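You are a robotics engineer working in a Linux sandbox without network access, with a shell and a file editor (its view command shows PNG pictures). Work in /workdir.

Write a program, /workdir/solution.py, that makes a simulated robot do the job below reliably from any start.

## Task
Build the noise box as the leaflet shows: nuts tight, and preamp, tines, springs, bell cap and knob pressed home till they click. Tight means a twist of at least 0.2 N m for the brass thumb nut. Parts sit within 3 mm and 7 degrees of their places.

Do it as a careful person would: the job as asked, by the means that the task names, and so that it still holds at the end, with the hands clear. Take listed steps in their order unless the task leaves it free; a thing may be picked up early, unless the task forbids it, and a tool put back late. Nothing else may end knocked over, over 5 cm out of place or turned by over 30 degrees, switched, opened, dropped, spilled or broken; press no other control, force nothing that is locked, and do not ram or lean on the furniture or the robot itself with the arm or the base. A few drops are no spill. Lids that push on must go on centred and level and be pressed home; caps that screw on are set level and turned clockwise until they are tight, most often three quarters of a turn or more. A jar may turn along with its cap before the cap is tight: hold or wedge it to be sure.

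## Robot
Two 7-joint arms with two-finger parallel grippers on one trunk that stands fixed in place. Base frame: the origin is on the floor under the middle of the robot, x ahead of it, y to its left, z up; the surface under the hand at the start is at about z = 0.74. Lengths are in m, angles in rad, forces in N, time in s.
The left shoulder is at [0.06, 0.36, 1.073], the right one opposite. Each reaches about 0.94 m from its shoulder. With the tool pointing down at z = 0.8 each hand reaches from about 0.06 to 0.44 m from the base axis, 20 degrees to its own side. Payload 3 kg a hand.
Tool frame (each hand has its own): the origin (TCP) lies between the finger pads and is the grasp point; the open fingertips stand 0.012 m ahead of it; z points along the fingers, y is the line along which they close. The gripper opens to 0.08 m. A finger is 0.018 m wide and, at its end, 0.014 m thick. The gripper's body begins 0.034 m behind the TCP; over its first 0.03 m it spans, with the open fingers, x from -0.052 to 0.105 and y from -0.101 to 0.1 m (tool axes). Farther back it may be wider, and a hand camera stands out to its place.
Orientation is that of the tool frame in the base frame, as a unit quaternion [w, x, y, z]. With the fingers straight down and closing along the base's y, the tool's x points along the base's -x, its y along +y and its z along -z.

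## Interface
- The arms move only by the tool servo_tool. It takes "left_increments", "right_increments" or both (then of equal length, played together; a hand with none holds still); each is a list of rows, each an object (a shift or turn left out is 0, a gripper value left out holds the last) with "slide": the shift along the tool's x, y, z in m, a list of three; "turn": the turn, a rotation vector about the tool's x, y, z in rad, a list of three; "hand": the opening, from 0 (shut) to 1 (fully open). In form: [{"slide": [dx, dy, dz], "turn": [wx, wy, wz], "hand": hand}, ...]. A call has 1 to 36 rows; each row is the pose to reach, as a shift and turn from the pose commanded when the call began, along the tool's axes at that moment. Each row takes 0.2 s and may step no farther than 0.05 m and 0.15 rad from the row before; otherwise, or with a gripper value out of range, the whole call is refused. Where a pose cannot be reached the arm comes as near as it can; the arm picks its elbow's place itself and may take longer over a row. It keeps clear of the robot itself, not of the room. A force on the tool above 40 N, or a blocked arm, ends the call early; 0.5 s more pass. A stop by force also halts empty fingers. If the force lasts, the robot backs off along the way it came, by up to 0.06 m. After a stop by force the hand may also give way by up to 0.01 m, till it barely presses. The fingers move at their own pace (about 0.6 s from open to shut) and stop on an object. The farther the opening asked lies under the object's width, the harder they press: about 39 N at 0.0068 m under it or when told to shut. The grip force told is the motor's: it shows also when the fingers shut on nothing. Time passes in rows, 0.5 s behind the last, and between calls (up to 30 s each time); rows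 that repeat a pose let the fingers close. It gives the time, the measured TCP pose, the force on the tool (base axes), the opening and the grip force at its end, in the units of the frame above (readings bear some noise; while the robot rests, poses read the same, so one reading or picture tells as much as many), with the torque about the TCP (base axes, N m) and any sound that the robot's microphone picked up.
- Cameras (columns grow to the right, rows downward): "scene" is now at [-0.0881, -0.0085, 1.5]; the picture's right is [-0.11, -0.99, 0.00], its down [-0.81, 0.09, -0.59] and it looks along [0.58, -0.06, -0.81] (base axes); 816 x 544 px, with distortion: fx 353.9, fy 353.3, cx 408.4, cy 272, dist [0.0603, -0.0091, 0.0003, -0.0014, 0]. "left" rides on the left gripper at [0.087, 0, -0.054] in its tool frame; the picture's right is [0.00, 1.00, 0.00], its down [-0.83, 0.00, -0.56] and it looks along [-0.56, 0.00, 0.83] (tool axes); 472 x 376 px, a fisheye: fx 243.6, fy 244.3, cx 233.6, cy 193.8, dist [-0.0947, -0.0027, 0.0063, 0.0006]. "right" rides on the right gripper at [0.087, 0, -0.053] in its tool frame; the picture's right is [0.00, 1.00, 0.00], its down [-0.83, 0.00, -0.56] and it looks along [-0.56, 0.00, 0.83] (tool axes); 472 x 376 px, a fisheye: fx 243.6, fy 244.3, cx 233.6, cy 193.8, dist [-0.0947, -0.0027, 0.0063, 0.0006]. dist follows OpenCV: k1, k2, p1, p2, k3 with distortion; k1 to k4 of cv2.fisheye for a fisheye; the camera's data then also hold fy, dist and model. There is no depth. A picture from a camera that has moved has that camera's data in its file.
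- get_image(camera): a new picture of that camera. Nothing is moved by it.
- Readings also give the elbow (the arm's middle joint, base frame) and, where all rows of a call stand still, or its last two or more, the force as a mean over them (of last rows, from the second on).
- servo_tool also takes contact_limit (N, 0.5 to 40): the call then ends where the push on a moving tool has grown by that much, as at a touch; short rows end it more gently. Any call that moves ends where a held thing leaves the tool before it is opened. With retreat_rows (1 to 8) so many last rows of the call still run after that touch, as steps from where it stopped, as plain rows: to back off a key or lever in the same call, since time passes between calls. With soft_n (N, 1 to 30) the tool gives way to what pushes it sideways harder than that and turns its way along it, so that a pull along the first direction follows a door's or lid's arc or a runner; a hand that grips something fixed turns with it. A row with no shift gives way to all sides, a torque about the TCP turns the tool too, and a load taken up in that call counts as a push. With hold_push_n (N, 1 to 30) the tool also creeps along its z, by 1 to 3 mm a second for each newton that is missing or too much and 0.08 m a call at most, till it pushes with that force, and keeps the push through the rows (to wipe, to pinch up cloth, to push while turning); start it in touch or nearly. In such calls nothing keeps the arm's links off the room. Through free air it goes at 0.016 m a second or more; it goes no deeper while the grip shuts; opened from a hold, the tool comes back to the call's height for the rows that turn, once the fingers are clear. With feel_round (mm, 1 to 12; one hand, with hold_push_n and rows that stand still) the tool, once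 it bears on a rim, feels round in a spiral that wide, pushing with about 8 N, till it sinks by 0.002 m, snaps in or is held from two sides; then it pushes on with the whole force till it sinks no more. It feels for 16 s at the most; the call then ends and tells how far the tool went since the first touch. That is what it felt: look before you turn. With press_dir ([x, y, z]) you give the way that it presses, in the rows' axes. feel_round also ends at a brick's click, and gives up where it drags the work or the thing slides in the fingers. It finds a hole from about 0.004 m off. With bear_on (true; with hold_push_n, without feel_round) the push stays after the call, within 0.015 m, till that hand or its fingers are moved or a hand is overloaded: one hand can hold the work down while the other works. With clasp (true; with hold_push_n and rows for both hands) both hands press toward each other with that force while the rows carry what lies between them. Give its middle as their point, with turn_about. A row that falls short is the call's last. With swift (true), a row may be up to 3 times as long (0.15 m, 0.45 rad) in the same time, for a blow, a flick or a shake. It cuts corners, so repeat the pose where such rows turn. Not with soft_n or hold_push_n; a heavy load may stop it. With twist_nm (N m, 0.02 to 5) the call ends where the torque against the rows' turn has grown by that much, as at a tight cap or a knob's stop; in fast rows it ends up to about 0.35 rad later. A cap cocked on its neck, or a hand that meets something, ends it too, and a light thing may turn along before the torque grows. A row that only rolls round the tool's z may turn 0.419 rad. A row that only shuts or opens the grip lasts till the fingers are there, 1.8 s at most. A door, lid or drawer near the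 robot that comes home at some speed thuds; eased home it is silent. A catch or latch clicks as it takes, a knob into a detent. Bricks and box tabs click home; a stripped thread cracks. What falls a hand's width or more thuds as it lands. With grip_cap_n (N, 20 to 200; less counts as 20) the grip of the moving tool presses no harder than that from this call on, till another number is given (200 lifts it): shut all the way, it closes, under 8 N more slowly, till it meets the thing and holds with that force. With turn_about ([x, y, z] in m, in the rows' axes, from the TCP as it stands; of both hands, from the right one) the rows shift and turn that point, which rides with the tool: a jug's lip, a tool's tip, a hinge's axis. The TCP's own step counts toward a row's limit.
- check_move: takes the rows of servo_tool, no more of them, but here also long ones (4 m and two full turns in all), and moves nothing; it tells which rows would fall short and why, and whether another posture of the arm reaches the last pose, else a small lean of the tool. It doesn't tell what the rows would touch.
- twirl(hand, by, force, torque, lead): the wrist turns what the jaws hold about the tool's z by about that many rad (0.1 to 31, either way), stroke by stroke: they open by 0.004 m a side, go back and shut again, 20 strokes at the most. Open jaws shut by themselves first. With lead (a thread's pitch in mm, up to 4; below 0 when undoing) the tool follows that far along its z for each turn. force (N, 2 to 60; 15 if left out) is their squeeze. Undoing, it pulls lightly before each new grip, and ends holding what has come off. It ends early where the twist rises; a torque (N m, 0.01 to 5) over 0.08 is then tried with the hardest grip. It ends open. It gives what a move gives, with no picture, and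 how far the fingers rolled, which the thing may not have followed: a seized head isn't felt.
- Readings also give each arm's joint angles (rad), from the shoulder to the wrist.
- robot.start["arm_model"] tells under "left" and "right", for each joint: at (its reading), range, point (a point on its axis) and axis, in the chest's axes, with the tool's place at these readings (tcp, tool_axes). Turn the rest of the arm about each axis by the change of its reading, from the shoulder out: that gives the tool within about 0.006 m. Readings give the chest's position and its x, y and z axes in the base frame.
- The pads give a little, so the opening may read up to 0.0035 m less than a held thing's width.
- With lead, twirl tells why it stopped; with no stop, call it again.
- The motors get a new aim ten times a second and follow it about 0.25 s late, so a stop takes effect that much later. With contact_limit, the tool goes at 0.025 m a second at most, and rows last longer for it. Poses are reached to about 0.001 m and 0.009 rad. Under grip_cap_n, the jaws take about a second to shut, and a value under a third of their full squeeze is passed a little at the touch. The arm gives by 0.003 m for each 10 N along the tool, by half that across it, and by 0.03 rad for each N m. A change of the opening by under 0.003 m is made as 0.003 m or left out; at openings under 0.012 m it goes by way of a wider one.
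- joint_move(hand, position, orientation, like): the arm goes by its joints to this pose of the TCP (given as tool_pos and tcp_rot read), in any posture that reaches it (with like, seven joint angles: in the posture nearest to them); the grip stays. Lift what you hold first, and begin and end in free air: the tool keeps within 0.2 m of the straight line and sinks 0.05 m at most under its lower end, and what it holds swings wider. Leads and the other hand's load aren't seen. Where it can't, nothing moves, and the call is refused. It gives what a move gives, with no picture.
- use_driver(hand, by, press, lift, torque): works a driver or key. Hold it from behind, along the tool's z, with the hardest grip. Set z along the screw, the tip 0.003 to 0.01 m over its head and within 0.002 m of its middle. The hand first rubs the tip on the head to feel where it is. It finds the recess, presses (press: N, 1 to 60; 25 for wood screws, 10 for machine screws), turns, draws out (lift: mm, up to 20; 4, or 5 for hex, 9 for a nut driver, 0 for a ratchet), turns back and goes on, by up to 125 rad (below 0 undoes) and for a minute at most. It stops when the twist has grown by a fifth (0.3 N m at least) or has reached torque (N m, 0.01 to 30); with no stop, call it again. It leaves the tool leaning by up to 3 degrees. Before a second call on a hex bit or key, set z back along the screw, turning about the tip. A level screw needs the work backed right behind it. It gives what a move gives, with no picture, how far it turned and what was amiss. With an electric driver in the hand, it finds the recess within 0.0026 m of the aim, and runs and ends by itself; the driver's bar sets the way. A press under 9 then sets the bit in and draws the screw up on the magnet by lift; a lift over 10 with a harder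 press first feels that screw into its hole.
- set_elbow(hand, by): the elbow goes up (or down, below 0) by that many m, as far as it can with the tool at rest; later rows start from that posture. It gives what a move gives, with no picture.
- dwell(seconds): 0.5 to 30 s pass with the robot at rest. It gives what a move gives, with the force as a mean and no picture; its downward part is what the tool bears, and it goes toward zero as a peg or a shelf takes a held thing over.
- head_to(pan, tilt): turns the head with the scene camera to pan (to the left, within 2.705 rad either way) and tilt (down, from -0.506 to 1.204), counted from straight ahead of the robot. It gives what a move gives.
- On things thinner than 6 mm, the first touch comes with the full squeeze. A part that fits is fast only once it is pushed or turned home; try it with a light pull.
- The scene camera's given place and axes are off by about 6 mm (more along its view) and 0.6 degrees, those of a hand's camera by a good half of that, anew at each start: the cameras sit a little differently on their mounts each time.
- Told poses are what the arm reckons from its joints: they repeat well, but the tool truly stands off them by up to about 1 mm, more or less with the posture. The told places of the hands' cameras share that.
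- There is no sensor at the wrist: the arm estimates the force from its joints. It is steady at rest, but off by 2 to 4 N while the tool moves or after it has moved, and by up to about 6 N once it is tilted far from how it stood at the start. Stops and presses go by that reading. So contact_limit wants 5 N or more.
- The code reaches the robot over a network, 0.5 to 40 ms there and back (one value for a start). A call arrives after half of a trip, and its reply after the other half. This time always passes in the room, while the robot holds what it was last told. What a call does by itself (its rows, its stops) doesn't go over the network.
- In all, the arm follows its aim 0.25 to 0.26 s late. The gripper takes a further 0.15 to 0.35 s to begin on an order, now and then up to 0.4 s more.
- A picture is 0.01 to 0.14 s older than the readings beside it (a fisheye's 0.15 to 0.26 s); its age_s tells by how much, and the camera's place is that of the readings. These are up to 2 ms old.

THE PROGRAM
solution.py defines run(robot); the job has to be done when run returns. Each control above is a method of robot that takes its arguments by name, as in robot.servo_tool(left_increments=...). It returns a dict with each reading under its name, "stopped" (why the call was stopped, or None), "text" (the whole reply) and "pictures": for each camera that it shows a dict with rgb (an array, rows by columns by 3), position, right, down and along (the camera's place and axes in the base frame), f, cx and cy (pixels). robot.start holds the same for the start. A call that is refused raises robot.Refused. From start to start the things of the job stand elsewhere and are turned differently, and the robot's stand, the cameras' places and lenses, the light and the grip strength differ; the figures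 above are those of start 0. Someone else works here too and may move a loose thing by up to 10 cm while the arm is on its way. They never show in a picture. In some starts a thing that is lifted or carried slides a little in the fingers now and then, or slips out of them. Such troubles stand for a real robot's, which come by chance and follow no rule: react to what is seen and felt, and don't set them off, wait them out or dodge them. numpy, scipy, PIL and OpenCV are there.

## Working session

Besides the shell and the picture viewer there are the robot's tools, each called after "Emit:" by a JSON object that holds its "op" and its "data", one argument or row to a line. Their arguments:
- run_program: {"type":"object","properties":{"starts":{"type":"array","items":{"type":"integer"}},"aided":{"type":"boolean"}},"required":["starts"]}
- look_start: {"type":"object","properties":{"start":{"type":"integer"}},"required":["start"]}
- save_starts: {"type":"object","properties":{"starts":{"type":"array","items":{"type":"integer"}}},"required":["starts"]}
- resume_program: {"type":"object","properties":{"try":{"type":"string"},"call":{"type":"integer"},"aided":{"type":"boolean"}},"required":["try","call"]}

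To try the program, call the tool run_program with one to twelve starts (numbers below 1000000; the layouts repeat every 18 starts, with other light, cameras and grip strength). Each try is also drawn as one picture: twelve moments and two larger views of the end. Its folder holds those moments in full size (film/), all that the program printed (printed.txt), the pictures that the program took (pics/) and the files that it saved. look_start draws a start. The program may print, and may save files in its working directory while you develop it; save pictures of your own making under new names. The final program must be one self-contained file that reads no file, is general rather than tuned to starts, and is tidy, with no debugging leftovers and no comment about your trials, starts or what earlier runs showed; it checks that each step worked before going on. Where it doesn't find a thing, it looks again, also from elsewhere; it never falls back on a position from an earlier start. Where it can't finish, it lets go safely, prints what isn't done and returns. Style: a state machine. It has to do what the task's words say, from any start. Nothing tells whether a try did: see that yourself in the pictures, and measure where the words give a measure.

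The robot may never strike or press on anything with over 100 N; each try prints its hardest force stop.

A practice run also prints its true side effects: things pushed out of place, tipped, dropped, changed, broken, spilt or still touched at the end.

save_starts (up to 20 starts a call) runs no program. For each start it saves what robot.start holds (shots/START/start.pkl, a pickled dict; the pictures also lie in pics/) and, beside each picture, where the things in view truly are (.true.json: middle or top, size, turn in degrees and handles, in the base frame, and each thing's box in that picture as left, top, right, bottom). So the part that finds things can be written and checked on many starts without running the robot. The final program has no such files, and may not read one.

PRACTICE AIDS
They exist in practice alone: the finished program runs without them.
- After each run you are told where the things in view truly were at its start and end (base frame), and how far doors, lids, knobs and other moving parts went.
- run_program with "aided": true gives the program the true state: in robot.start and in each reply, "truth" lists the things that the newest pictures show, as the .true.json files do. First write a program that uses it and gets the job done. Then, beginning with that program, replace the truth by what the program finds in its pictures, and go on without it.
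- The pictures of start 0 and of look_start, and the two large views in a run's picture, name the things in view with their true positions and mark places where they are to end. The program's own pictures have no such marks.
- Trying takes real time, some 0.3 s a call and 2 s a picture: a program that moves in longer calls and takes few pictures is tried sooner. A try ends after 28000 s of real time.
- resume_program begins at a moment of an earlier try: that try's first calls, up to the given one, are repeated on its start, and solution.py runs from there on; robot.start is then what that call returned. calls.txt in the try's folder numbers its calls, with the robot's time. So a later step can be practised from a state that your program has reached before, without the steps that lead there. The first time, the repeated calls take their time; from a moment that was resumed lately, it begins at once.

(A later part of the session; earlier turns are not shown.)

```bash
cd /workdir; cat dev/src/00_head.py dev/src/50_terrain.py dev/src/52_kinds.py dev/src/42_search.py
```

```text
"""Builds the noise box of the leaflet with two arms and their hand cameras.

Parts are found by colour, measured by fitting their outlines to pictures, and fitted one after
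the other by a state machine (Builder). Lengths are in metres, except that shapes are given in
millimetres. Poses are 4 x 4 matrices; most functions take whole stacks of them.
"""
import copy
import functools
import itertools
import math
from dataclasses import dataclass
from enum import Enum, auto

import cv2
import numpy as np
from scipy.spatial.transform import Rotation

MM = 1e-3
DEG = math.pi / 180
X, Y, Z = np.eye(3)
DOWN = np.diag([-1.0, 1.0, -1.0, 1.0])
DICE = np.random.default_rng(0)


class Trouble(Exception):
    """A step did not go as planned."""


# ------------------------------------------------------------------------------------- geometry

def dot(a, b):
    return np.einsum("...k,...k->...", a, b)


def unit(v):
    return v / np.maximum(gap(v, 0), 1e-12)[..., None]


def rotation(v):
    v = np.asarray(v, float)
    return Rotation.from_rotvec(v.reshape(-1, 3)).as_matrix().reshape(v.shape + (3,))


def rotation_vector(R):
    return Rotation.from_matrix(R).as_rotvec()


def nearest_rotation(M):
    u, _, vt = np.linalg.svd(M)
    return u @ vt


def pose(R, p):
    R, p = np.asarray(R, float), np.asarray(p, float)
    T = np.zeros(np.broadcast_shapes(R.shape[:-2], p.shape[:-1]) + (4, 4))
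    T[..., :3, :3], T[..., :3, 3], T[..., 3, 3] = R, p, 1
    return T


def shift(p):
    return pose(np.eye(3), p)


def along(axis, distance):
    return shift(np.multiply.outer(distance, axis))


def turn(axis, angle):
    return pose(rotation(np.multiply.outer(angle, axis)), np.zeros(3))


def displacement(x):
    return pose(rotation(x[..., 3:]), x[..., :3])


def inverse(T):
    return np.linalg.inv(T)


def apply(T, points):
    return points @ T[..., :3, :3].swapaxes(-1, -2) + T[..., None, :3, 3]


def place(T):
    return T[..., :3, 3]


def tilt(T):
    """The angle between a pose's z axis and the vertical."""
    return np.arccos(np.clip(T[..., 2, 2], -1, 1))


def heading(T):
    return np.arctan2(T[..., 1, 0], T[..., 0, 0])


def gap(a, b):
    apart = np.asarray(a) - b
    return np.sqrt(dot(apart, apart))


def grid(*values):
    """Every combination of the values, as one flat array for each."""
    return [g.ravel() for g in np.meshgrid(*values, indexing="ij")]


def span(low, high, step):
    return np.linspace(low, high, max(2, math.ceil(abs(high - low) / step) + 1))


def tool_down(yaw, pitch=0.0):
    """Fingers down, turned by yaw, and leaning by pitch so that the camera rises."""
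    return turn(Z, yaw) @ turn(Y, pitch) @ DOWN


# -------------------------------------------------------------------------------------- terrain

TABLE, MAT_THICKNESS = 0.74, 9 * MM


class Terrain:
    """A height map of the bench and of the bodies on it, widened by margins on demand."""

    CELL, COARSE, CORNER, SIZE = 2 * MM, 4, (-0.1, -1.0), (640, 920)

    def __init__(self, height, mat):
        self.height, self.mat, self.widened = height, mat, {0: height}

    @classmethod
    def bench(cls, mat, explored):
        """The table round the mat, with room for all that is not yet explored, and walls."""
        ahead, left = (cls.CORNER[k] + (np.arange(cls.SIZE[k]) + 0.5) * cls.CELL - mat[k, 3] for k in (0, 1))
        x, y = (ahead[:, None] * mat[0, k] + left * mat[1, k] for k in (0, 1))
        height = mat[2, 3] - MAT_THICKNESS * ((np.abs(x) > 0.4) | (np.abs(y) > 0.16))
        if not explored:
            height += (np.abs(x) < 0.6) * np.maximum(0.13 * (y > -0.2), np.minimum(2.2 * (y - 0.2), 0.28))
        return cls((height + 2.0 * ((x > 0.62) | (y > 0.5))).astype(np.float32), mat)

    def plus(self, clouds):
        height = self.height.copy()
        for cloud in clouds:
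            cloud = cloud[np.argsort(cloud[:, 2])]
            cell = self.cells(cloud)
            height[cell] = np.maximum(height[cell], cloud[:, 2])
        return Terrain(height, self.mat)

    def cells(self, points, step=1):
        return tuple(np.clip(((points[..., k] - self.CORNER[k]) / self.CELL).astype(int), 0, self.SIZE[k] - 1) // step
                     for k in (0, 1))

    def above(self, points, margin):
        """Heights of the points over the highest thing within margin millimetres of each."""
        step = self.COARSE if margin > 12 else 1
        if margin not in self.widened:
            height = self.height.reshape(self.SIZE[0] // step, step, -1, step).max((1, 3))
            reach = round(margin * MM / self.CELL / step)
            disc = np.hypot(*(np.indices((2 * reach + 1,) * 2) - reach)) < reach + 0.45
            self.widened[margin] = cv2.dilate(height, disc.astype(np.uint8))
        return points[..., 2] - self.widened[margin][self.cells(points, step)]

    def in_sight(self, eyes, target, start):
        """Whether nothing stands between each eye and the target, from start away from it."""
        steps = np.arange(start, start + 0.14, 3 * MM)
        rays = target + unit(eyes - target)[:, None] * steps[:, None]
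        return self.above(rays, 4).min(1) > 0

    def room(self, balls):
        """The least gap that an arm's balls leave to the terrain and to the ledge on the right wall."""
        short = (np.array([0.425, -0.35, 0.655]) - apply(inverse(self.mat), balls)) * [1, -1, 1]
        gaps = [gap(short.clip(0), 0) - Kinematics.RADII - 0.016]
        gaps += [self.above(balls[:, 6:12], margin) - height * MM for margin, height in ((40, 75), (64, 63), (72, 39))]
        return np.hstack(gaps).min(1)

    def crowding(self, tools, closed, opened):
        """How hemmed in the hand is at each pose as its fingers move; infinite where it collides."""
        cost = np.where(tools[:, 2, 2] < -0.5, 0.0, np.inf)
        fingers = np.vstack([solid.skin(7 * MM) for solid in finger_solids(closed, opened)])
        tests = ((fingers[fingers[:, 2] > 0.011], [(2, 2, np.inf)]), (PALM_POINTS[::11], [(4, 4, np.inf)]),
                 (fingers, [(2, 2, np.inf), (4, 3, 0.4), (6, 3.5, 0.25), (10, 3.5, 0.1)]),
                 (PALM_POINTS, [(4, 4, np.inf), (8, 7, 0.5), (12, 12, 0.25), (24, 12, 0.1)]))
        for points, limits in tests:
            free = np.flatnonzero(cost < np.inf)
            for batch in np.array_split(free, 1 + len(free) * len(points) // 50000):
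                placed = apply(tools[batch].astype(np.float32), points.astype(np.float32))
                for margin, height, penalty in reversed(limits):
                    near = self.above(placed, margin).min(1, initial=1) < height * MM
                    batch, placed = batch[near], placed[near]
                    cost[batch] += penalty
        return cost


def finger_solids(closed, opened):
    """The room that the fingers take as they move between two openings, in the tool frame."""
    solids = []
    for half, inset, thickness, low, high in ((9, 0, 14, -8, 12), (10, 3, 21, -20, -13), (10, 3, 27, -32, -21)):
        near, far = closed / 2 / MM + inset, opened / 2 / MM + thickness
        solids += [Solid((half, (far - near) / 2), low, high, (0, side * (far + near) / 2)) for side in (-1, 1)]
    return solids


PALM = [Solid((22, 101), -44, -34), Solid((32, 101), -100, -46), Solid((14, 21), -80, -47, (-38, 0)),
        Solid((19, 14), -80, -56, (49, 0)), Solid((21, 24), -90, -45, (89, 0)), cylinder(52, -150, -100)]
PALM_POINTS = np.vstack([solid.skin(step * MM) for solid, step in zip(PALM, (10, 14, 10, 10, 10, 22))])
HAND_HULL = np.vstack([solid.skin(24 * MM) for solid in (
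    Solid((32, 101), -100, -34), Solid((81, 24), -90, -45, (29, 0)), Solid((9, 48), -20, 12))])


# ---------------------------------------------------------------------------------------- parts

@dataclass
class Hold:
    """Where the pads may press, in millimetres: across a width along y, and between two heights.

    That holds in each of the frames, with the tool swung about y by up to sway degrees.
    """

    width: float
    low: float
    high: float
    frames: tuple = (np.eye(4),)
    sway: int = 180


@dataclass(eq=False)
class Kind:
    """A kind of thing: its shape, how to spot it, how it tends to lie and how to hold it.

    A sign is a patch of some paints, size wide and seen at some height over the ground; it marks
    the point that lies height up the thing's axis. The thing leans by up to lean degrees, and is
    stable up to tipping degrees. Standing, it is raised over the ground within a range. Its twin is
    a pose that looks alike; a tell is a test that comes out negative if another pose is the true one.
    """

    name: str
    shape: Shape
    signs: list
    height: float
    size: float
    holds: tuple = ()
    count: int = 1
    lean: float = 50.0
    tipping: float = 28.0
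    raised: tuple = (0, 0)
    round: bool = True
    tumbles: bool = True
    twin: np.ndarray = None
    tells: tuple = ()


def mirrored(axis, height=0.0):
    return along(Z, height * MM) @ turn(axis, math.pi) @ along(Z, -height * MM)


def lettering(shade, *lines):
    return functools.partial(upright_print, lines, shade), mirrored(Z)


CROSSWISE, LENGTHWISE = (tuple(turn(Z, np.array([yaw, yaw + 180]) * DEG)) for yaw in (0, 90))
BY_THE_BRIDGE = Hold(18, 2, 18, tuple(along(Y, 10 * MM) @ CROSSWISE), 30)
END_TO_END = Hold(59, -8, 8, tuple(along(Z, 29.5 * MM) @ turn(X, 90 * DEG) @ CROSSWISE), 0)
CASE = Kind("case", case_shape(), [("walnut", 30)], 25, 150, lean=0, round=False, tumbles=False, twin=mirrored(Z))
BOARD = Kind("soundboard", board_shape(), [("wood", "walnut", 10)], 0, 190, (BY_THE_BRIDGE,),
             lean=12, tipping=3, raised=(0, 9), round=False, tumbles=False, twin=mirrored(Z))
BELL = Kind("bell", bell_shape(), [("copper", 10)], 12, 44, (Hold(47.8, 0, 16),), lean=35)
PREAMP = Kind("preamp", preamp_shape(), [("green", 10)], 12, 36,
              (Hold(44, 0, 19, CROSSWISE), Hold(30, 0, 19, LENGTHWISE)), round=False, twin=mirrored(Z),
              tells=(lettering(1, ("PRE", -9, 8.8, 1.6, 8.4), ("AMP", -10, 10, -8.3, -1.6)),))
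PUCK = Kind("microphone puck", puck_shape(), [("teal", 10)], 14, 44, (Hold(36, 0, 23),))
BATTERY = Kind("battery", battery_shape(), [("black", "yellow", 10)], 12, 44,
               (Hold(26, 0, 17, CROSSWISE), Hold(49, 0, 17, LENGTHWISE)), round=False, twin=mirrored(Z),
               tells=(lettering(-1, ("Ionbury", -18.5, 6, -3.3, 3.2), ("9 V", 8.5, 18.6, -1.8, 3.2)),))
TINE = [Kind(f"{colour} tine", tine_shape(colour), [(colour, 30)], 28, 16, (Hold(5, length - 24, length),),
             lean=0, tipping=-1, raised=(3, 3)) for colour, length in TINES.items()]
NUT = Kind("thumb nut", nut_shape(), [("brass", 10)], 9, 24, (Hold(25, 4, 14),), 4, lean=65, twin=mirrored(X, 9))
KNOB = Kind("knob", plain_shape(12, 17, "black"), [("black", 10)], 10, 24, (Hold(24, 0, 15),),
            tells=((bore_below, mirrored(X, 8.5)),))
SPRING = Kind("spring", spring_shape(), [("black", 10), ("steel", 30)], 7, 19, (Hold(17.4, 30, 59), END_TO_END), 3,
              lean=0, tipping=3)
CAP = Kind("bell cap", plain_shape(8, 14, "white"), [("white", 10)], 8, 16, (Hold(16, 0, 12),),
           twin=mirrored(X, 7), tells=((bore_below, mirrored(X, 7)),))
LOOSE = [BOARD, BELL, PREAMP, PUCK, BATTERY, *TINE, NUT, KNOB, SPRING, CAP]
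MAT, MAT_PRINT, LEAFLET = mat_shape(), Solid((45, 9), -9, 12, (-346, -149)), leaflet_shape()

def resemblance(shape, poses, views, width):
    """How well each pose explains the views, from contrast and colour on both sides of its edges."""
    total, count, paints = 0.0, 1e-6, shape.paints + 1
    for view in views:
        relative = (inverse(view.pose) @ poses).astype(np.float32)
        points, across, shown, outline = shape.edges(place(inverse(relative)).astype(np.float32))
        blur = 0.4 * width * view.focal[0] / np.median(gap(apply(relative, shape.centre[None]), 0))
        sides = np.concatenate([points - width * across, points + width * across], 1)
        image, planes = view.layers(view.pixels(apply(relative, sides)), shape.colours, blur)
        (inner, outer), (inside, outside) = np.split(image, 2, 1), np.split(planes, 2, 1)
        contrast = gap(inner, outer)
        paint = (inside - 0.7 * outside)[:, np.arange(len(paints)), paints]
        weight = shown * np.where(outline, 1.0, 0.4)
        seen = weight * inside[..., 0] * outside[..., 0]
        total += (seen * (contrast / (contrast + 35) + outline * paint)).sum(1)
        count += np.maximum(seen.sum(1), 0.6 * weight.sum(1))
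    return total / count


def climb(shape, poses, views, width, freedom, middle, oddness=lambda poses: 0.0):
    """Improves the likeliest of many poses by ever smaller random steps about middle; best first."""
    sketch = shape.sketch()
    merit = resemblance(sketch, poses, views, width) - oddness(poses)
    for keep, scale in ((24, 1.0), (16, 0.75), (10, 0.55), (6, 0.4), (4, 0.25)):
        poses = poses[np.argsort(-merit)[:keep]]
        steps = DICE.normal(size=(len(poses), 240 // keep, 6)) * freedom * scale
        steps *= DICE.random(steps.shape) < 0.6
        steps[:, 0] = 0
        trials = (poses[:, None] @ middle @ displacement(steps) @ inverse(middle)).reshape(-1, 4, 4)
        merit = resemblance(sketch, trials, views, max(width * scale, 1.3 * MM)) - oddness(trials)
        best = merit.reshape(len(poses), -1).argmax(1) + np.arange(len(poses)) * steps.shape[1]
        poses, merit = trials[best], merit[best]
    return poses[np.argsort(-merit)]


def upright_print(lines, shade, body, views):
    """How much better the lettering on a body's top reads as it is than turned half round."""
    sheet, top = np.zeros((96, 176), np.float32), body.shape.cloud[:, 2].max()
    for text, left, right, low, high in lines:
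        ink = cv2.putText(np.zeros((90, 600), np.uint8), text, (10, 60), cv2.FONT_HERSHEY_SIMPLEX, 1.5, 255, 7)
        x, y, w, h = cv2.boundingRect(ink)
        box = sheet[round(48 - 4 * high):round(48 - 4 * low), round(88 + 4 * left):round(88 + 4 * right)]
        box[:] = cv2.resize(ink[y:y + h, x:x + w], box.shape[::-1], interpolation=cv2.INTER_AREA)
    sheet = cv2.GaussianBlur(sheet, (0, 0), 2.5)
    pattern = shade * (sheet - sheet[::-1, ::-1]).ravel()
    y, x = grid(47.5 - np.arange(96), np.arange(176) - 87.5)
    points = apply(body.pose, np.stack([x * MM / 4, y * MM / 4, top + 0 * x], 1))
    return sum(sample(view.image, view.project(points)[None])[0, :, 0] @ pattern / np.abs(pattern).sum()
               for view in views if view.shows(points[pattern != 0]).all())


def faces(body, views, points):
    """The colours at points on a body's underside (-1) or top (1), in each view that faces them."""
    for view, side in itertools.product(views, (-1, 1)):
        seen = apply(body.pose, points + (1 + side) * body.shape.centre[2] * Z)
        if side * body.pose[:3, 2] @ unit(place(view.pose) - seen[0]) > 0.35 and view.shows(seen).all():
            yield side, sample(view.image, view.project(seen)[None])[0]


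def bore_below(body, views):
    """Positive if the dark bore shows on the underside, or is missing from the top."""
    rim, total = cylinder(5.5, 0, 0).rim(3 * MM)[0], 0.0
    for side, colours in faces(body, views, np.vstack([rim, rim / 5])):
        ring, middle = np.median(colours.sum(1).reshape(2, -1), 1) + 1
        total += side * (middle / ring - 0.8)
    return total
```

```bash
cd /workdir; cat dev/src/60_arm.py dev/src/70_plan.py
```

```text
# ----------------------------------------------------------------------------------------- arms

class Arm:
    """One arm: its readings, its camera, and moves that keep clear of the terrain."""

    OPEN, STIFFNESS = 0.08, 2900.0

    def __init__(self, robot, side):
        self.robot, self.side, self.mount = robot, side, Mount()
        self.kinematics = Kinematics(robot.start, side)
        self.outward, self.refused = 1 if side == "left" else -1, []
        self.parking = np.array([0.4 if side == "left" else -0.1, -0.75, 0, 2.2, 0, 1.2, self.kinematics.rest[6]])
        self.other, self.load, self.clicked = None, np.zeros((0, 3)), False
        self.read(robot.start)
        self.last_free = self.q

    def read(self, reply):
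        w, x, y, z = reply[f"{self.side}_tcp_rot"]
        self.tool = pose(Rotation.from_quat([x, y, z, w]).as_matrix(), reply[f"{self.side}_tool_pos"])
        self.q = np.array(reply[f"{self.side}_joint angles"])
        self.force = np.array(reply[f"{self.side}_contact_force"])
        self.opening, self.clock = reply[f"{self.side}_opening"], reply["clock"]
        self.stopped = reply.get("stopped") or ""
        self.clicked |= any(sound in str(reply.get("heard")) for sound in ("snap", "click"))
        self.short = any("out of reach" in key for key in reply)

    def look(self):
        self.read(self.robot.dwell(seconds=0.5))
        picture = self.robot.get_image(camera=self.side)["pictures"][self.side]
        return View(picture, self.mount, self.tool, self.opening)

    def play(self, rows, **options):
        self.read(self.robot.servo_tool(**{f"{self.side}_increments": rows}, **options))

    def slide(self, goal, step=0.04, opening=None, **options):
        """Moves the tool in a straight line; tells whether it got there without a stop."""
        change = inverse(self.tool) @ goal
        slide, twist = place(change), rotation_vector(change[:3, :3])
        count = min(36, max(1, math.ceil(max(gap(slide, 0) / step, gap(twist, 0) / 0.14))))
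        hand = {} if opening is None else {"hand": min(1.0, opening / self.OPEN)}
        self.play([{"slide": (slide * k / count).tolist(), "turn": (twist * k / count).tolist(), **hand}
                   for k in range(1, count + 1)], **options)
        return not self.stopped and not self.short

    def go(self, goal, **options):
        if not self.slide(goal, **options) and (self.stopped or gap(place(self.tool), place(goal)) > 0.005):
            raise Trouble(self.stopped or f"the {self.side} arm falls short")

    def rise(self, height, **options):
        self.go(along(Z, height) @ self.tool, **options)

    def lower(self, height):
        """Sinks slowly by a height or till it touches."""
        if not self.slide(along(Z, -height) @ self.tool, 2 * MM, contact_limit=7) and "as was asked" not in self.stopped:
            raise Trouble(self.stopped or f"the {self.side} arm falls short")

    def press(self, force, **options):
        """Pushes straight down, and takes the push off again."""
        self.play([{"slide": [0, 0, 0]}] * 6, hold_push_n=force, press_dir=(-self.tool[2, :3]).tolist(), **options)
        if self.force[2] > 5:
            self.slide(along(Z, self.force[2] / self.STIFFNESS) @ self.tool, 5 * MM)

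    @property
    def rolled(self):
        return self.kinematics.roll_sense * self.q[6]

    def roll(self, angle, opening, step=0.41, **options):
        """Sets the fingers, then turns the hand about its axis."""
        count = math.ceil(abs(angle) / step)
        turns = [{"turn": [0, 0, angle * (k + 1) / count]} for k in range(count)]
        self.play([{"hand": opening / self.OPEN}] + turns, **options)
        if self.short:
            raise Trouble(f"the {self.side} hand cannot turn that far")

    def grip(self, opening, **options):
        self.play([{"hand": min(1.0, opening / self.OPEN)}], **options)

    def swing(self, q):
        """Goes to a posture by the joints, in stages over which the tool keeps near a straight line."""
        tools = self.kinematics.forward(np.linspace(self.q, q, 21))[0]
        goal, path = tools[-1], place(tools)
        chord = np.linspace(path[0], path[-1], 21)
        if gap(path, chord).max() > 0.15 or chord[:, 2].min() - path[:, 2].min() > 0.03:
            self.swing((self.q + q) / 2)
            return self.swing(q)
        x, y, z, w = Rotation.from_matrix(goal[:3, :3]).as_quat().tolist()
        try:
            self.read(self.robot.joint_move(hand=self.side, position=place(goal).tolist(),
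                                            orientation=[w, x, y, z], like=q.tolist()))
        except self.robot.Refused:
            self.refused.append(q)
            raise
        if self.stopped:
            raise Trouble(self.stopped)
        self.last_free = self.q

    def back_out(self):
        """Gets the hand up from wherever it is stuck."""
        if not self.slide(along(Z, 0.05) @ self.tool, 0.01) and "blocked" in self.stopped:
            self.swing(self.last_free)

    @property
    def parked(self):
        return np.abs(self.q - self.parking)[:6].max() < 0.35

    def room(self, q, terrain, other):
        """The least gap between the arm's links and the robot or the terrain."""
        balls = self.kinematics.balls(q)
        room = self.kinematics.room(balls, self.other.kinematics.balls(other[None]))
        return np.minimum(room, terrain.room(balls))

    def postures(self, goals, terrain, lift=0.0):
        """The best posture for each goal that also allows a lift, and its cost."""
        kinematics, count = self.kinematics, len(goals)
        seeds = np.vstack([kinematics.seeds(goals, swivel) for swivel in (0.0, 0.8, -0.8)])
        goals = np.tile(goals, (3, 1, 1))
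        q, reached = kinematics.solve(goals, seeds)
        high, lifted = kinematics.solve(along(Z, lift) @ goals, q, False, 5)
        room = np.minimum(*(self.room(k, terrain, self.other.parking) for k in (q, high)))
        cost = np.maximum(kinematics.strain(q)[0], kinematics.strain(high)[0])
        cost += 20 * np.maximum(0.03 - room, 0) + 0.04 * np.abs(q - self.q).max(1)
        cost += 2.5 * np.maximum(-self.outward * goals[:, 1, 3] - 0.15, 0)
        cost += sum(1.5 * (np.abs(q - refused)[:, :6].max(1) < 0.4) for refused in self.refused)
        cost = np.where(reached & lifted & (room > 0), cost, np.inf).reshape(3, count)
        return q.reshape(3, count, 7)[cost.argmin(0), np.arange(count)], cost.min(0) + 0.1 * (not self.other.parked)

    def best_posture(self, goals, costs, terrain, lift=0.0):
        """The cheapest of the goals to reach: its cost, the goal and the posture."""
        keep = np.argsort(costs)[:60]
        q, strain = self.postures(goals[keep], terrain, lift)
        best = np.argmin(costs[keep] + strain)
        return costs[keep][best] + strain[best], goals[keep][best], q[best]

    def way_is_clear(self, postures, terrain, margin):
        path = np.vstack([np.linspace(a, b, 4 + int(np.abs(b - a).max() / 0.06))
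                          for a, b in zip(postures, postures[1:])])
        points = apply(self.kinematics.forward(path)[0], np.vstack([HAND_HULL, self.load]))
        room = self.room(path, terrain, self.other.q)
        return terrain.above(points, margin).min() > 0.7 * margin * MM and room.min() > min(room[0], 0) - 0.006

    def raised(self, q):
        """Heights by which the tool can rise from a posture, with the postures there."""
        heights = np.array([0, 0.03, 0.06, 0.1, 0.14, 0.2])
        goals = along(Z, heights) @ self.kinematics.forward(q[None])[0]
        high, reached = self.kinematics.solve(goals, np.tile(q, (len(heights), 1)), False, 10)
        return [(0.0, q)] + list(zip(heights[1:][reached[1:]], high[1:][reached[1:]]))

    def route(self, q, terrain):
        """The lowest clear way to a posture: the rise at first, postures to pass, and the descent."""
        high = self.kinematics.rest - [0, 0.45, 0, 0.1, 0, -0.1, 0]
        ways = itertools.product(self.raised(self.q), ([], [high], [self.parking]), self.raised(q))
        ways = sorted(ways, key=lambda way: way[0][0] + way[2][0] + 0.25 * len(way[1]))
        for margin, ((rise, first), stations, (descent, last)) in itertools.product((24, 14), ways):
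            if self.way_is_clear([first, *stations, last], terrain, margin):
                return rise, [*stations, last], descent
        raise Trouble(f"the {self.side} arm finds no way")

    def travel(self, q, terrain, goal=None):
        """Brings the arm to a posture by a way that is clear, and the tool to the goal under it."""
        if q is not self.parking:
            self.other.park(terrain)
        rise, postures, descent = self.route(q, terrain)
        if rise:
            self.rise(rise)
        for posture in postures:
            self.swing(posture)
        if descent or goal is not None:
            self.go(along(Z, -descent) @ self.tool if goal is None else goal)

    def park(self, terrain):
        if not self.parked:
            self.travel(self.parking, terrain)


# ------------------------------------------------------------------------------------- planning

HOVER, FINGER_GAP, ROUND_THE_NUT = 0.05, 0.011, 0.035


@dataclass
class Grips:
    """Ways to hold a part that differ only by a shift: tool poses in its frame, and their costs."""

    kind: Kind
    tools: np.ndarray
    costs: np.ndarray
    width: float

    def set_down_costs(self):
        return np.array([set_down_pitch(self.kind, held)[1] for held in inverse(self.tools)])


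@dataclass
class Grasp:
    """How an arm is to take a part; relay if it has to be set down and taken again."""

    cost: float
    arm: Arm
    tool: np.ndarray
    q: np.ndarray
    width: float
    relay: bool


@functools.cache
def grips_of(kind):
    families = []
    for hold in kind.holds:
        height, aside = grid(span(hold.low - 8, hold.high + 8, 2), [0, -3.5, 3.5, -6.5, 6.5, -9, 9])
        line = MM * np.outer(np.arange(hold.low + 0.5, hold.high), Z)
        hand = PALM + finger_solids((hold.width + 5) * MM, (hold.width + 5) * MM)
        near = kind.shape.hull[np.abs(kind.shape.hull[:, 0]) < 0.07]
        for frame, pitch in itertools.product(hold.frames, range(-hold.sway, min(hold.sway + 1, 180), 10)):
            tools = shift(MM * np.stack([aside, 0 * aside, height], 1)) @ tool_down(0.0, pitch * DEG)
            x, _, z = np.moveaxis(apply(inverse(tools), line), -1, 0) / MM
            on_pad = (np.abs(x) < 8) & (z > -7) & (z < 11.5)
            length = on_pad.sum(1)
            costs = (0.07 * (min(len(line), 16) - length).clip(0) + 0.02 * np.abs(aside)
                     + 0.03 * np.abs((x * on_pad).sum(1)) / length.clip(1) + 0.003 * np.abs(z.mean(1) - 3))
            tools, costs = frame @ tools[length >= 6], costs[length >= 6]
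            points = apply(inverse(tools), near)
            clear = np.max([solid.depth(points).max(1) for solid in hand], 0) < -2 * MM
            if clear.any():
                families.append(Grips(kind, tools[clear], costs[clear], hold.width * MM))
    return families


def spun(kind, T, step=15):
    """Poses that are as good as the given one."""
    return T @ turn(Z, np.arange(0, 360, step) * DEG) if kind.round else T[None]


def lean_cost(tools):
    return 0.35 * ((math.pi - tilt(tools)) / (30 * DEG)) ** 2


def set_down_pitch(kind, held):
    """The pitch of the tool at which a held part is best let go on flat ground, and its cost."""
    pitches = np.arange(-55, 56, 2.5) * DEG
    tools = tool_down(0.0, pitches)
    floor = apply(tools @ held, kind.shape.tips)[..., 2].min(1)
    fingers = apply(tools, MM * np.array([[-9, 0, 12], [9, 0, 12]]))[..., 2].min(1)
    clear = np.minimum(fingers - 2.5 * MM, (tools[:, 2, :3] @ PALM_POINTS.T).min(1) - 5 * MM) > floor
    lean = tilt(tools @ held) / DEG
    costs = np.select([lean <= kind.tipping, np.abs(lean - 92) < 20], [lean / 50, 6 + np.abs(lean - 90) / 40], 10 + lean / 50)
    costs = np.where(clear, costs + 0.5 * lean_cost(tools), np.inf)
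    return pitches[costs.argmin()], costs.min()


def plan_grasp(part, seat, arms, world):
    """The best way to take a part so that it can go to its seat, or be set down on the way."""
    kind, terrain, start = part.kind, world.terrain(without=part), part.pose
    if kind.round:
        x, y, _ = (Z if tilt(start) > 3 * DEG else world.mat[:3, 0]) @ start[:3, :3]
        start = start @ turn(Z, math.atan2(y, x))
    detour, options = 2.2 if tilt(start) > 30 * DEG else 7.0, []
    for grips, step in itertools.product(grips_of(kind), (15, 3) if kind.round else (360,)):
        starts = spun(kind, start, step)
        starts = starts[tilt(starts @ grips.tools[0]) > 120 * DEG]
        if len(starts):
            bound = grips.costs.min() + lean_cost(starts @ grips.tools[0]).min() + 1.2 * (step == 3)
            direct = lean_cost(seat @ grips.tools[0])
            options += [(bound + direct + 3 * (direct > 0.4), grips, starts, False), (bound + detour, grips, starts, True)]
    best = Grasp(18.0, None, None, None, 0.0, False)
    for bound, grips, starts, relay in sorted(options, key=lambda option: option[0]):
        if bound > best.cost - 0.25:
            break
        spare = best.cost - bound + grips.costs.min() - grips.costs
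        if relay:
            afters = [grips.set_down_costs + detour] * len(arms)
            spare = spare - grips.set_down_costs
        takes = reach_costs(starts, grips, spare, arms, terrain)
        if not relay:
            spare = np.where(np.min([costs.min(1) for costs, _ in takes], 0) < np.inf, spare, 0)
            afters = [costs.min(1) + 3 * (lean_cost(seat @ grips.tools) > 0.4)
                      for costs, _ in reach_costs(spun(kind, seat, 20), grips, spare, arms, terrain)]
        for arm, (costs, q), after in zip(arms, takes, afters):
            costs = costs + (grips.costs + after)[:, None]
            grip, spin = np.unravel_index(costs.argmin(), costs.shape)
            if costs.min() < best.cost:
                best = Grasp(costs.min(), arm, starts[spin] @ grips.tools[grip], q[spin], grips.width, relay)
    return best if best.arm else None


def reach_costs(poses, grips, spare, arms, terrain):
    """For each arm, the cost of the grips with some to spare at every pose, and a posture for each pose."""
    tools, costs = poses @ grips.tools[:, None], np.full((len(spare), len(poses)), np.inf)
    wanted = tools[spare > 0].reshape(-1, 4, 4)
    costs[spare > 0] = (terrain.crowding(wanted, grips.width, grips.width + FINGER_GAP)
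                        + lean_cost(wanted)).reshape(-1, len(poses))
    free = np.flatnonzero(costs.min(0) < np.inf)
    results = []
    for arm in arms:
        q, strain = np.zeros((len(poses), 7)), np.full(len(poses), np.inf)
        if len(free):
            q[free], strain[free] = arm.postures(tools[costs[:, free].argmin(0), free], terrain, HOVER)
        results.append((costs + strain, q))
    return results


def plan_set_down(kind, held, width, arm, world):
    """A tool pose and posture that put a held part on an open patch of the mat."""
    terrain = world.terrain()
    x, y = grid(span(-0.34, 0.34, 0.03), span(-0.11, 0.11, 0.03))
    spots = apply(world.mat, np.stack([x, y, 0 * x], 1))
    costs = 0.7 * gap(spots, place(arm.tool)) + sum(
        penalty * (terrain.above(spots, margin) < -MM) for margin, penalty in ((24, 9), (40, 1), (56, 0.5), (80, 0.3)))
    spots, costs = spots[np.argsort(costs)[:40]], np.sort(costs)[:40]
    tools = tool_down(np.arange(12) * 30 * DEG, set_down_pitch(kind, held)[0])
    tips = apply(tools @ held, kind.shape.tips)
    foot = tips.mean(1) * [1, 1, 0] + np.outer(tips[..., 2].min(1), Z)
    tools = (shift(spots[:, None] - foot) @ tools).reshape(-1, 4, 4)
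    costs = np.repeat(costs, 12) + terrain.crowding(tools, width, width + FINGER_GAP)
    costs += 9 * (terrain.above(apply(tools @ held, kind.shape.tips), 10).min(1) < -MM)
    if tilt(tools[0] @ held) > 60 * DEG:
        costs += righting_costs(tools @ held @ shift(kind.shape.centre), width, (arm, arm.other), terrain)
    return arm.best_posture(tools, costs + DICE.random(len(costs)) / 10, terrain, HOVER)


def righting_costs(frames, width, arms, terrain):
    """How hard it will be to take a part that lies at each frame aslant, so as to stand it up."""
    tools = shift(place(frames) + 10 * MM * Z) @ tool_down(heading(frames @ turn(Y, -90 * DEG)), 50 * DEG)
    strain = np.min([arm.postures(tools, terrain, HOVER)[1] for arm in arms], 0)
    return np.minimum(terrain.crowding(tools, width, width + FINGER_GAP) + strain, 6)


def plan_sweep(nut, arms, world):
    """An arm, its tool pose and posture over a nut, and how far it can turn the nut in one stroke."""
    terrain, options = world.terrain(without=nut), []
    for arm, height in itertools.product(arms, (16, 20)):
        tools = shift([*nut.pose[:2, 3], world.host.pose[2, 3] + height * MM]) @ tool_down(np.arange(12) * 30 * DEG)
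        cost, tool, q = arm.best_posture(tools, np.zeros(12), terrain, HOVER)
        sense = arm.kinematics.roll_sense
        wrist = np.arange(arm.kinematics.low[6] + 0.2, arm.kinematics.high[6] - 0.2, 0.1)[::sense]
        turned = tool @ turn(Z, sense * (wrist - q[6]))
        postures = np.hstack([np.tile(q[:6], (len(wrist), 1)), wrist[:, None]])
        clear = terrain.crowding(turned, 0.025, ROUND_THE_NUT) < np.inf
        clear &= arm.room(postures, terrain, arm.other.parking) > 0
        for is_clear, run in itertools.groupby(range(len(wrist)), clear.__getitem__):
            run = list(run)[1:-1]
            if is_clear and len(run) > 4 and cost < np.inf:
                sweep = min(abs(wrist[run[-1]] - wrist[run[0]]), 4.9)
                options.append((cost + 2 / sweep + 0.1 * height, arm, turned[run[0]], postures[run[0]], sweep))
    if not options:
        raise Trouble("no room to turn the nut")
    return min(options, key=lambda option: option[0])[1:]


def viewpoints(target, radius, terrain, earlier):
    """Tool poses for a close look at a point from a side that earlier views lack, with costs."""
    yaw, pitch, distance = grid(np.arange(12) * 30 * DEG, np.array([-20, 0, 18, 34]) * DEG, [0.16, 0.2, 0.26])
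    sight = np.array([-0.5, 0, 0.866])
    tools = shift(target) @ tool_down(yaw, pitch) @ shift(-EYE - np.outer(distance + 0.6 * radius, sight))
    eyes = place(tools @ shift(EYE))
    costs = 4 * distance + 0.4 * np.abs(pitch - 5 * DEG) + 2.0 * ~terrain.in_sight(eyes, target, radius + 6 * MM)
    for view in earlier:
        apart = np.arccos(np.clip(unit(eyes - target) @ unit(place(view.pose) - target), -1, 1))
        costs += 1.5 * np.maximum(1 - apart / (50 * DEG), 0)
    return tools, np.where(terrain.above(apply(tools, HAND_HULL), 24).min(1) > 0.02, costs, np.inf)


def overhead(point, terrain):
    """Tool poses with the camera at a point and looking nearly straight down, with costs."""
    yaw, pitch, rise = grid(np.array([0, -20, 20, -45, 45, -90, 90, 180]) * DEG, np.array([15, 25, 34]) * DEG,
                            [0, 0.04, 0.08])
    tools = shift(point + np.outer(rise, Z)) @ tool_down(yaw, pitch) @ shift(-EYE)
    costs = 0.2 * np.abs(np.sin(yaw / 2)) + np.abs(pitch - 25 * DEG) + 8 * rise
    return tools, np.where(terrain.above(apply(tools, HAND_HULL), 24).min(1) > 0.02, costs, np.inf)
```

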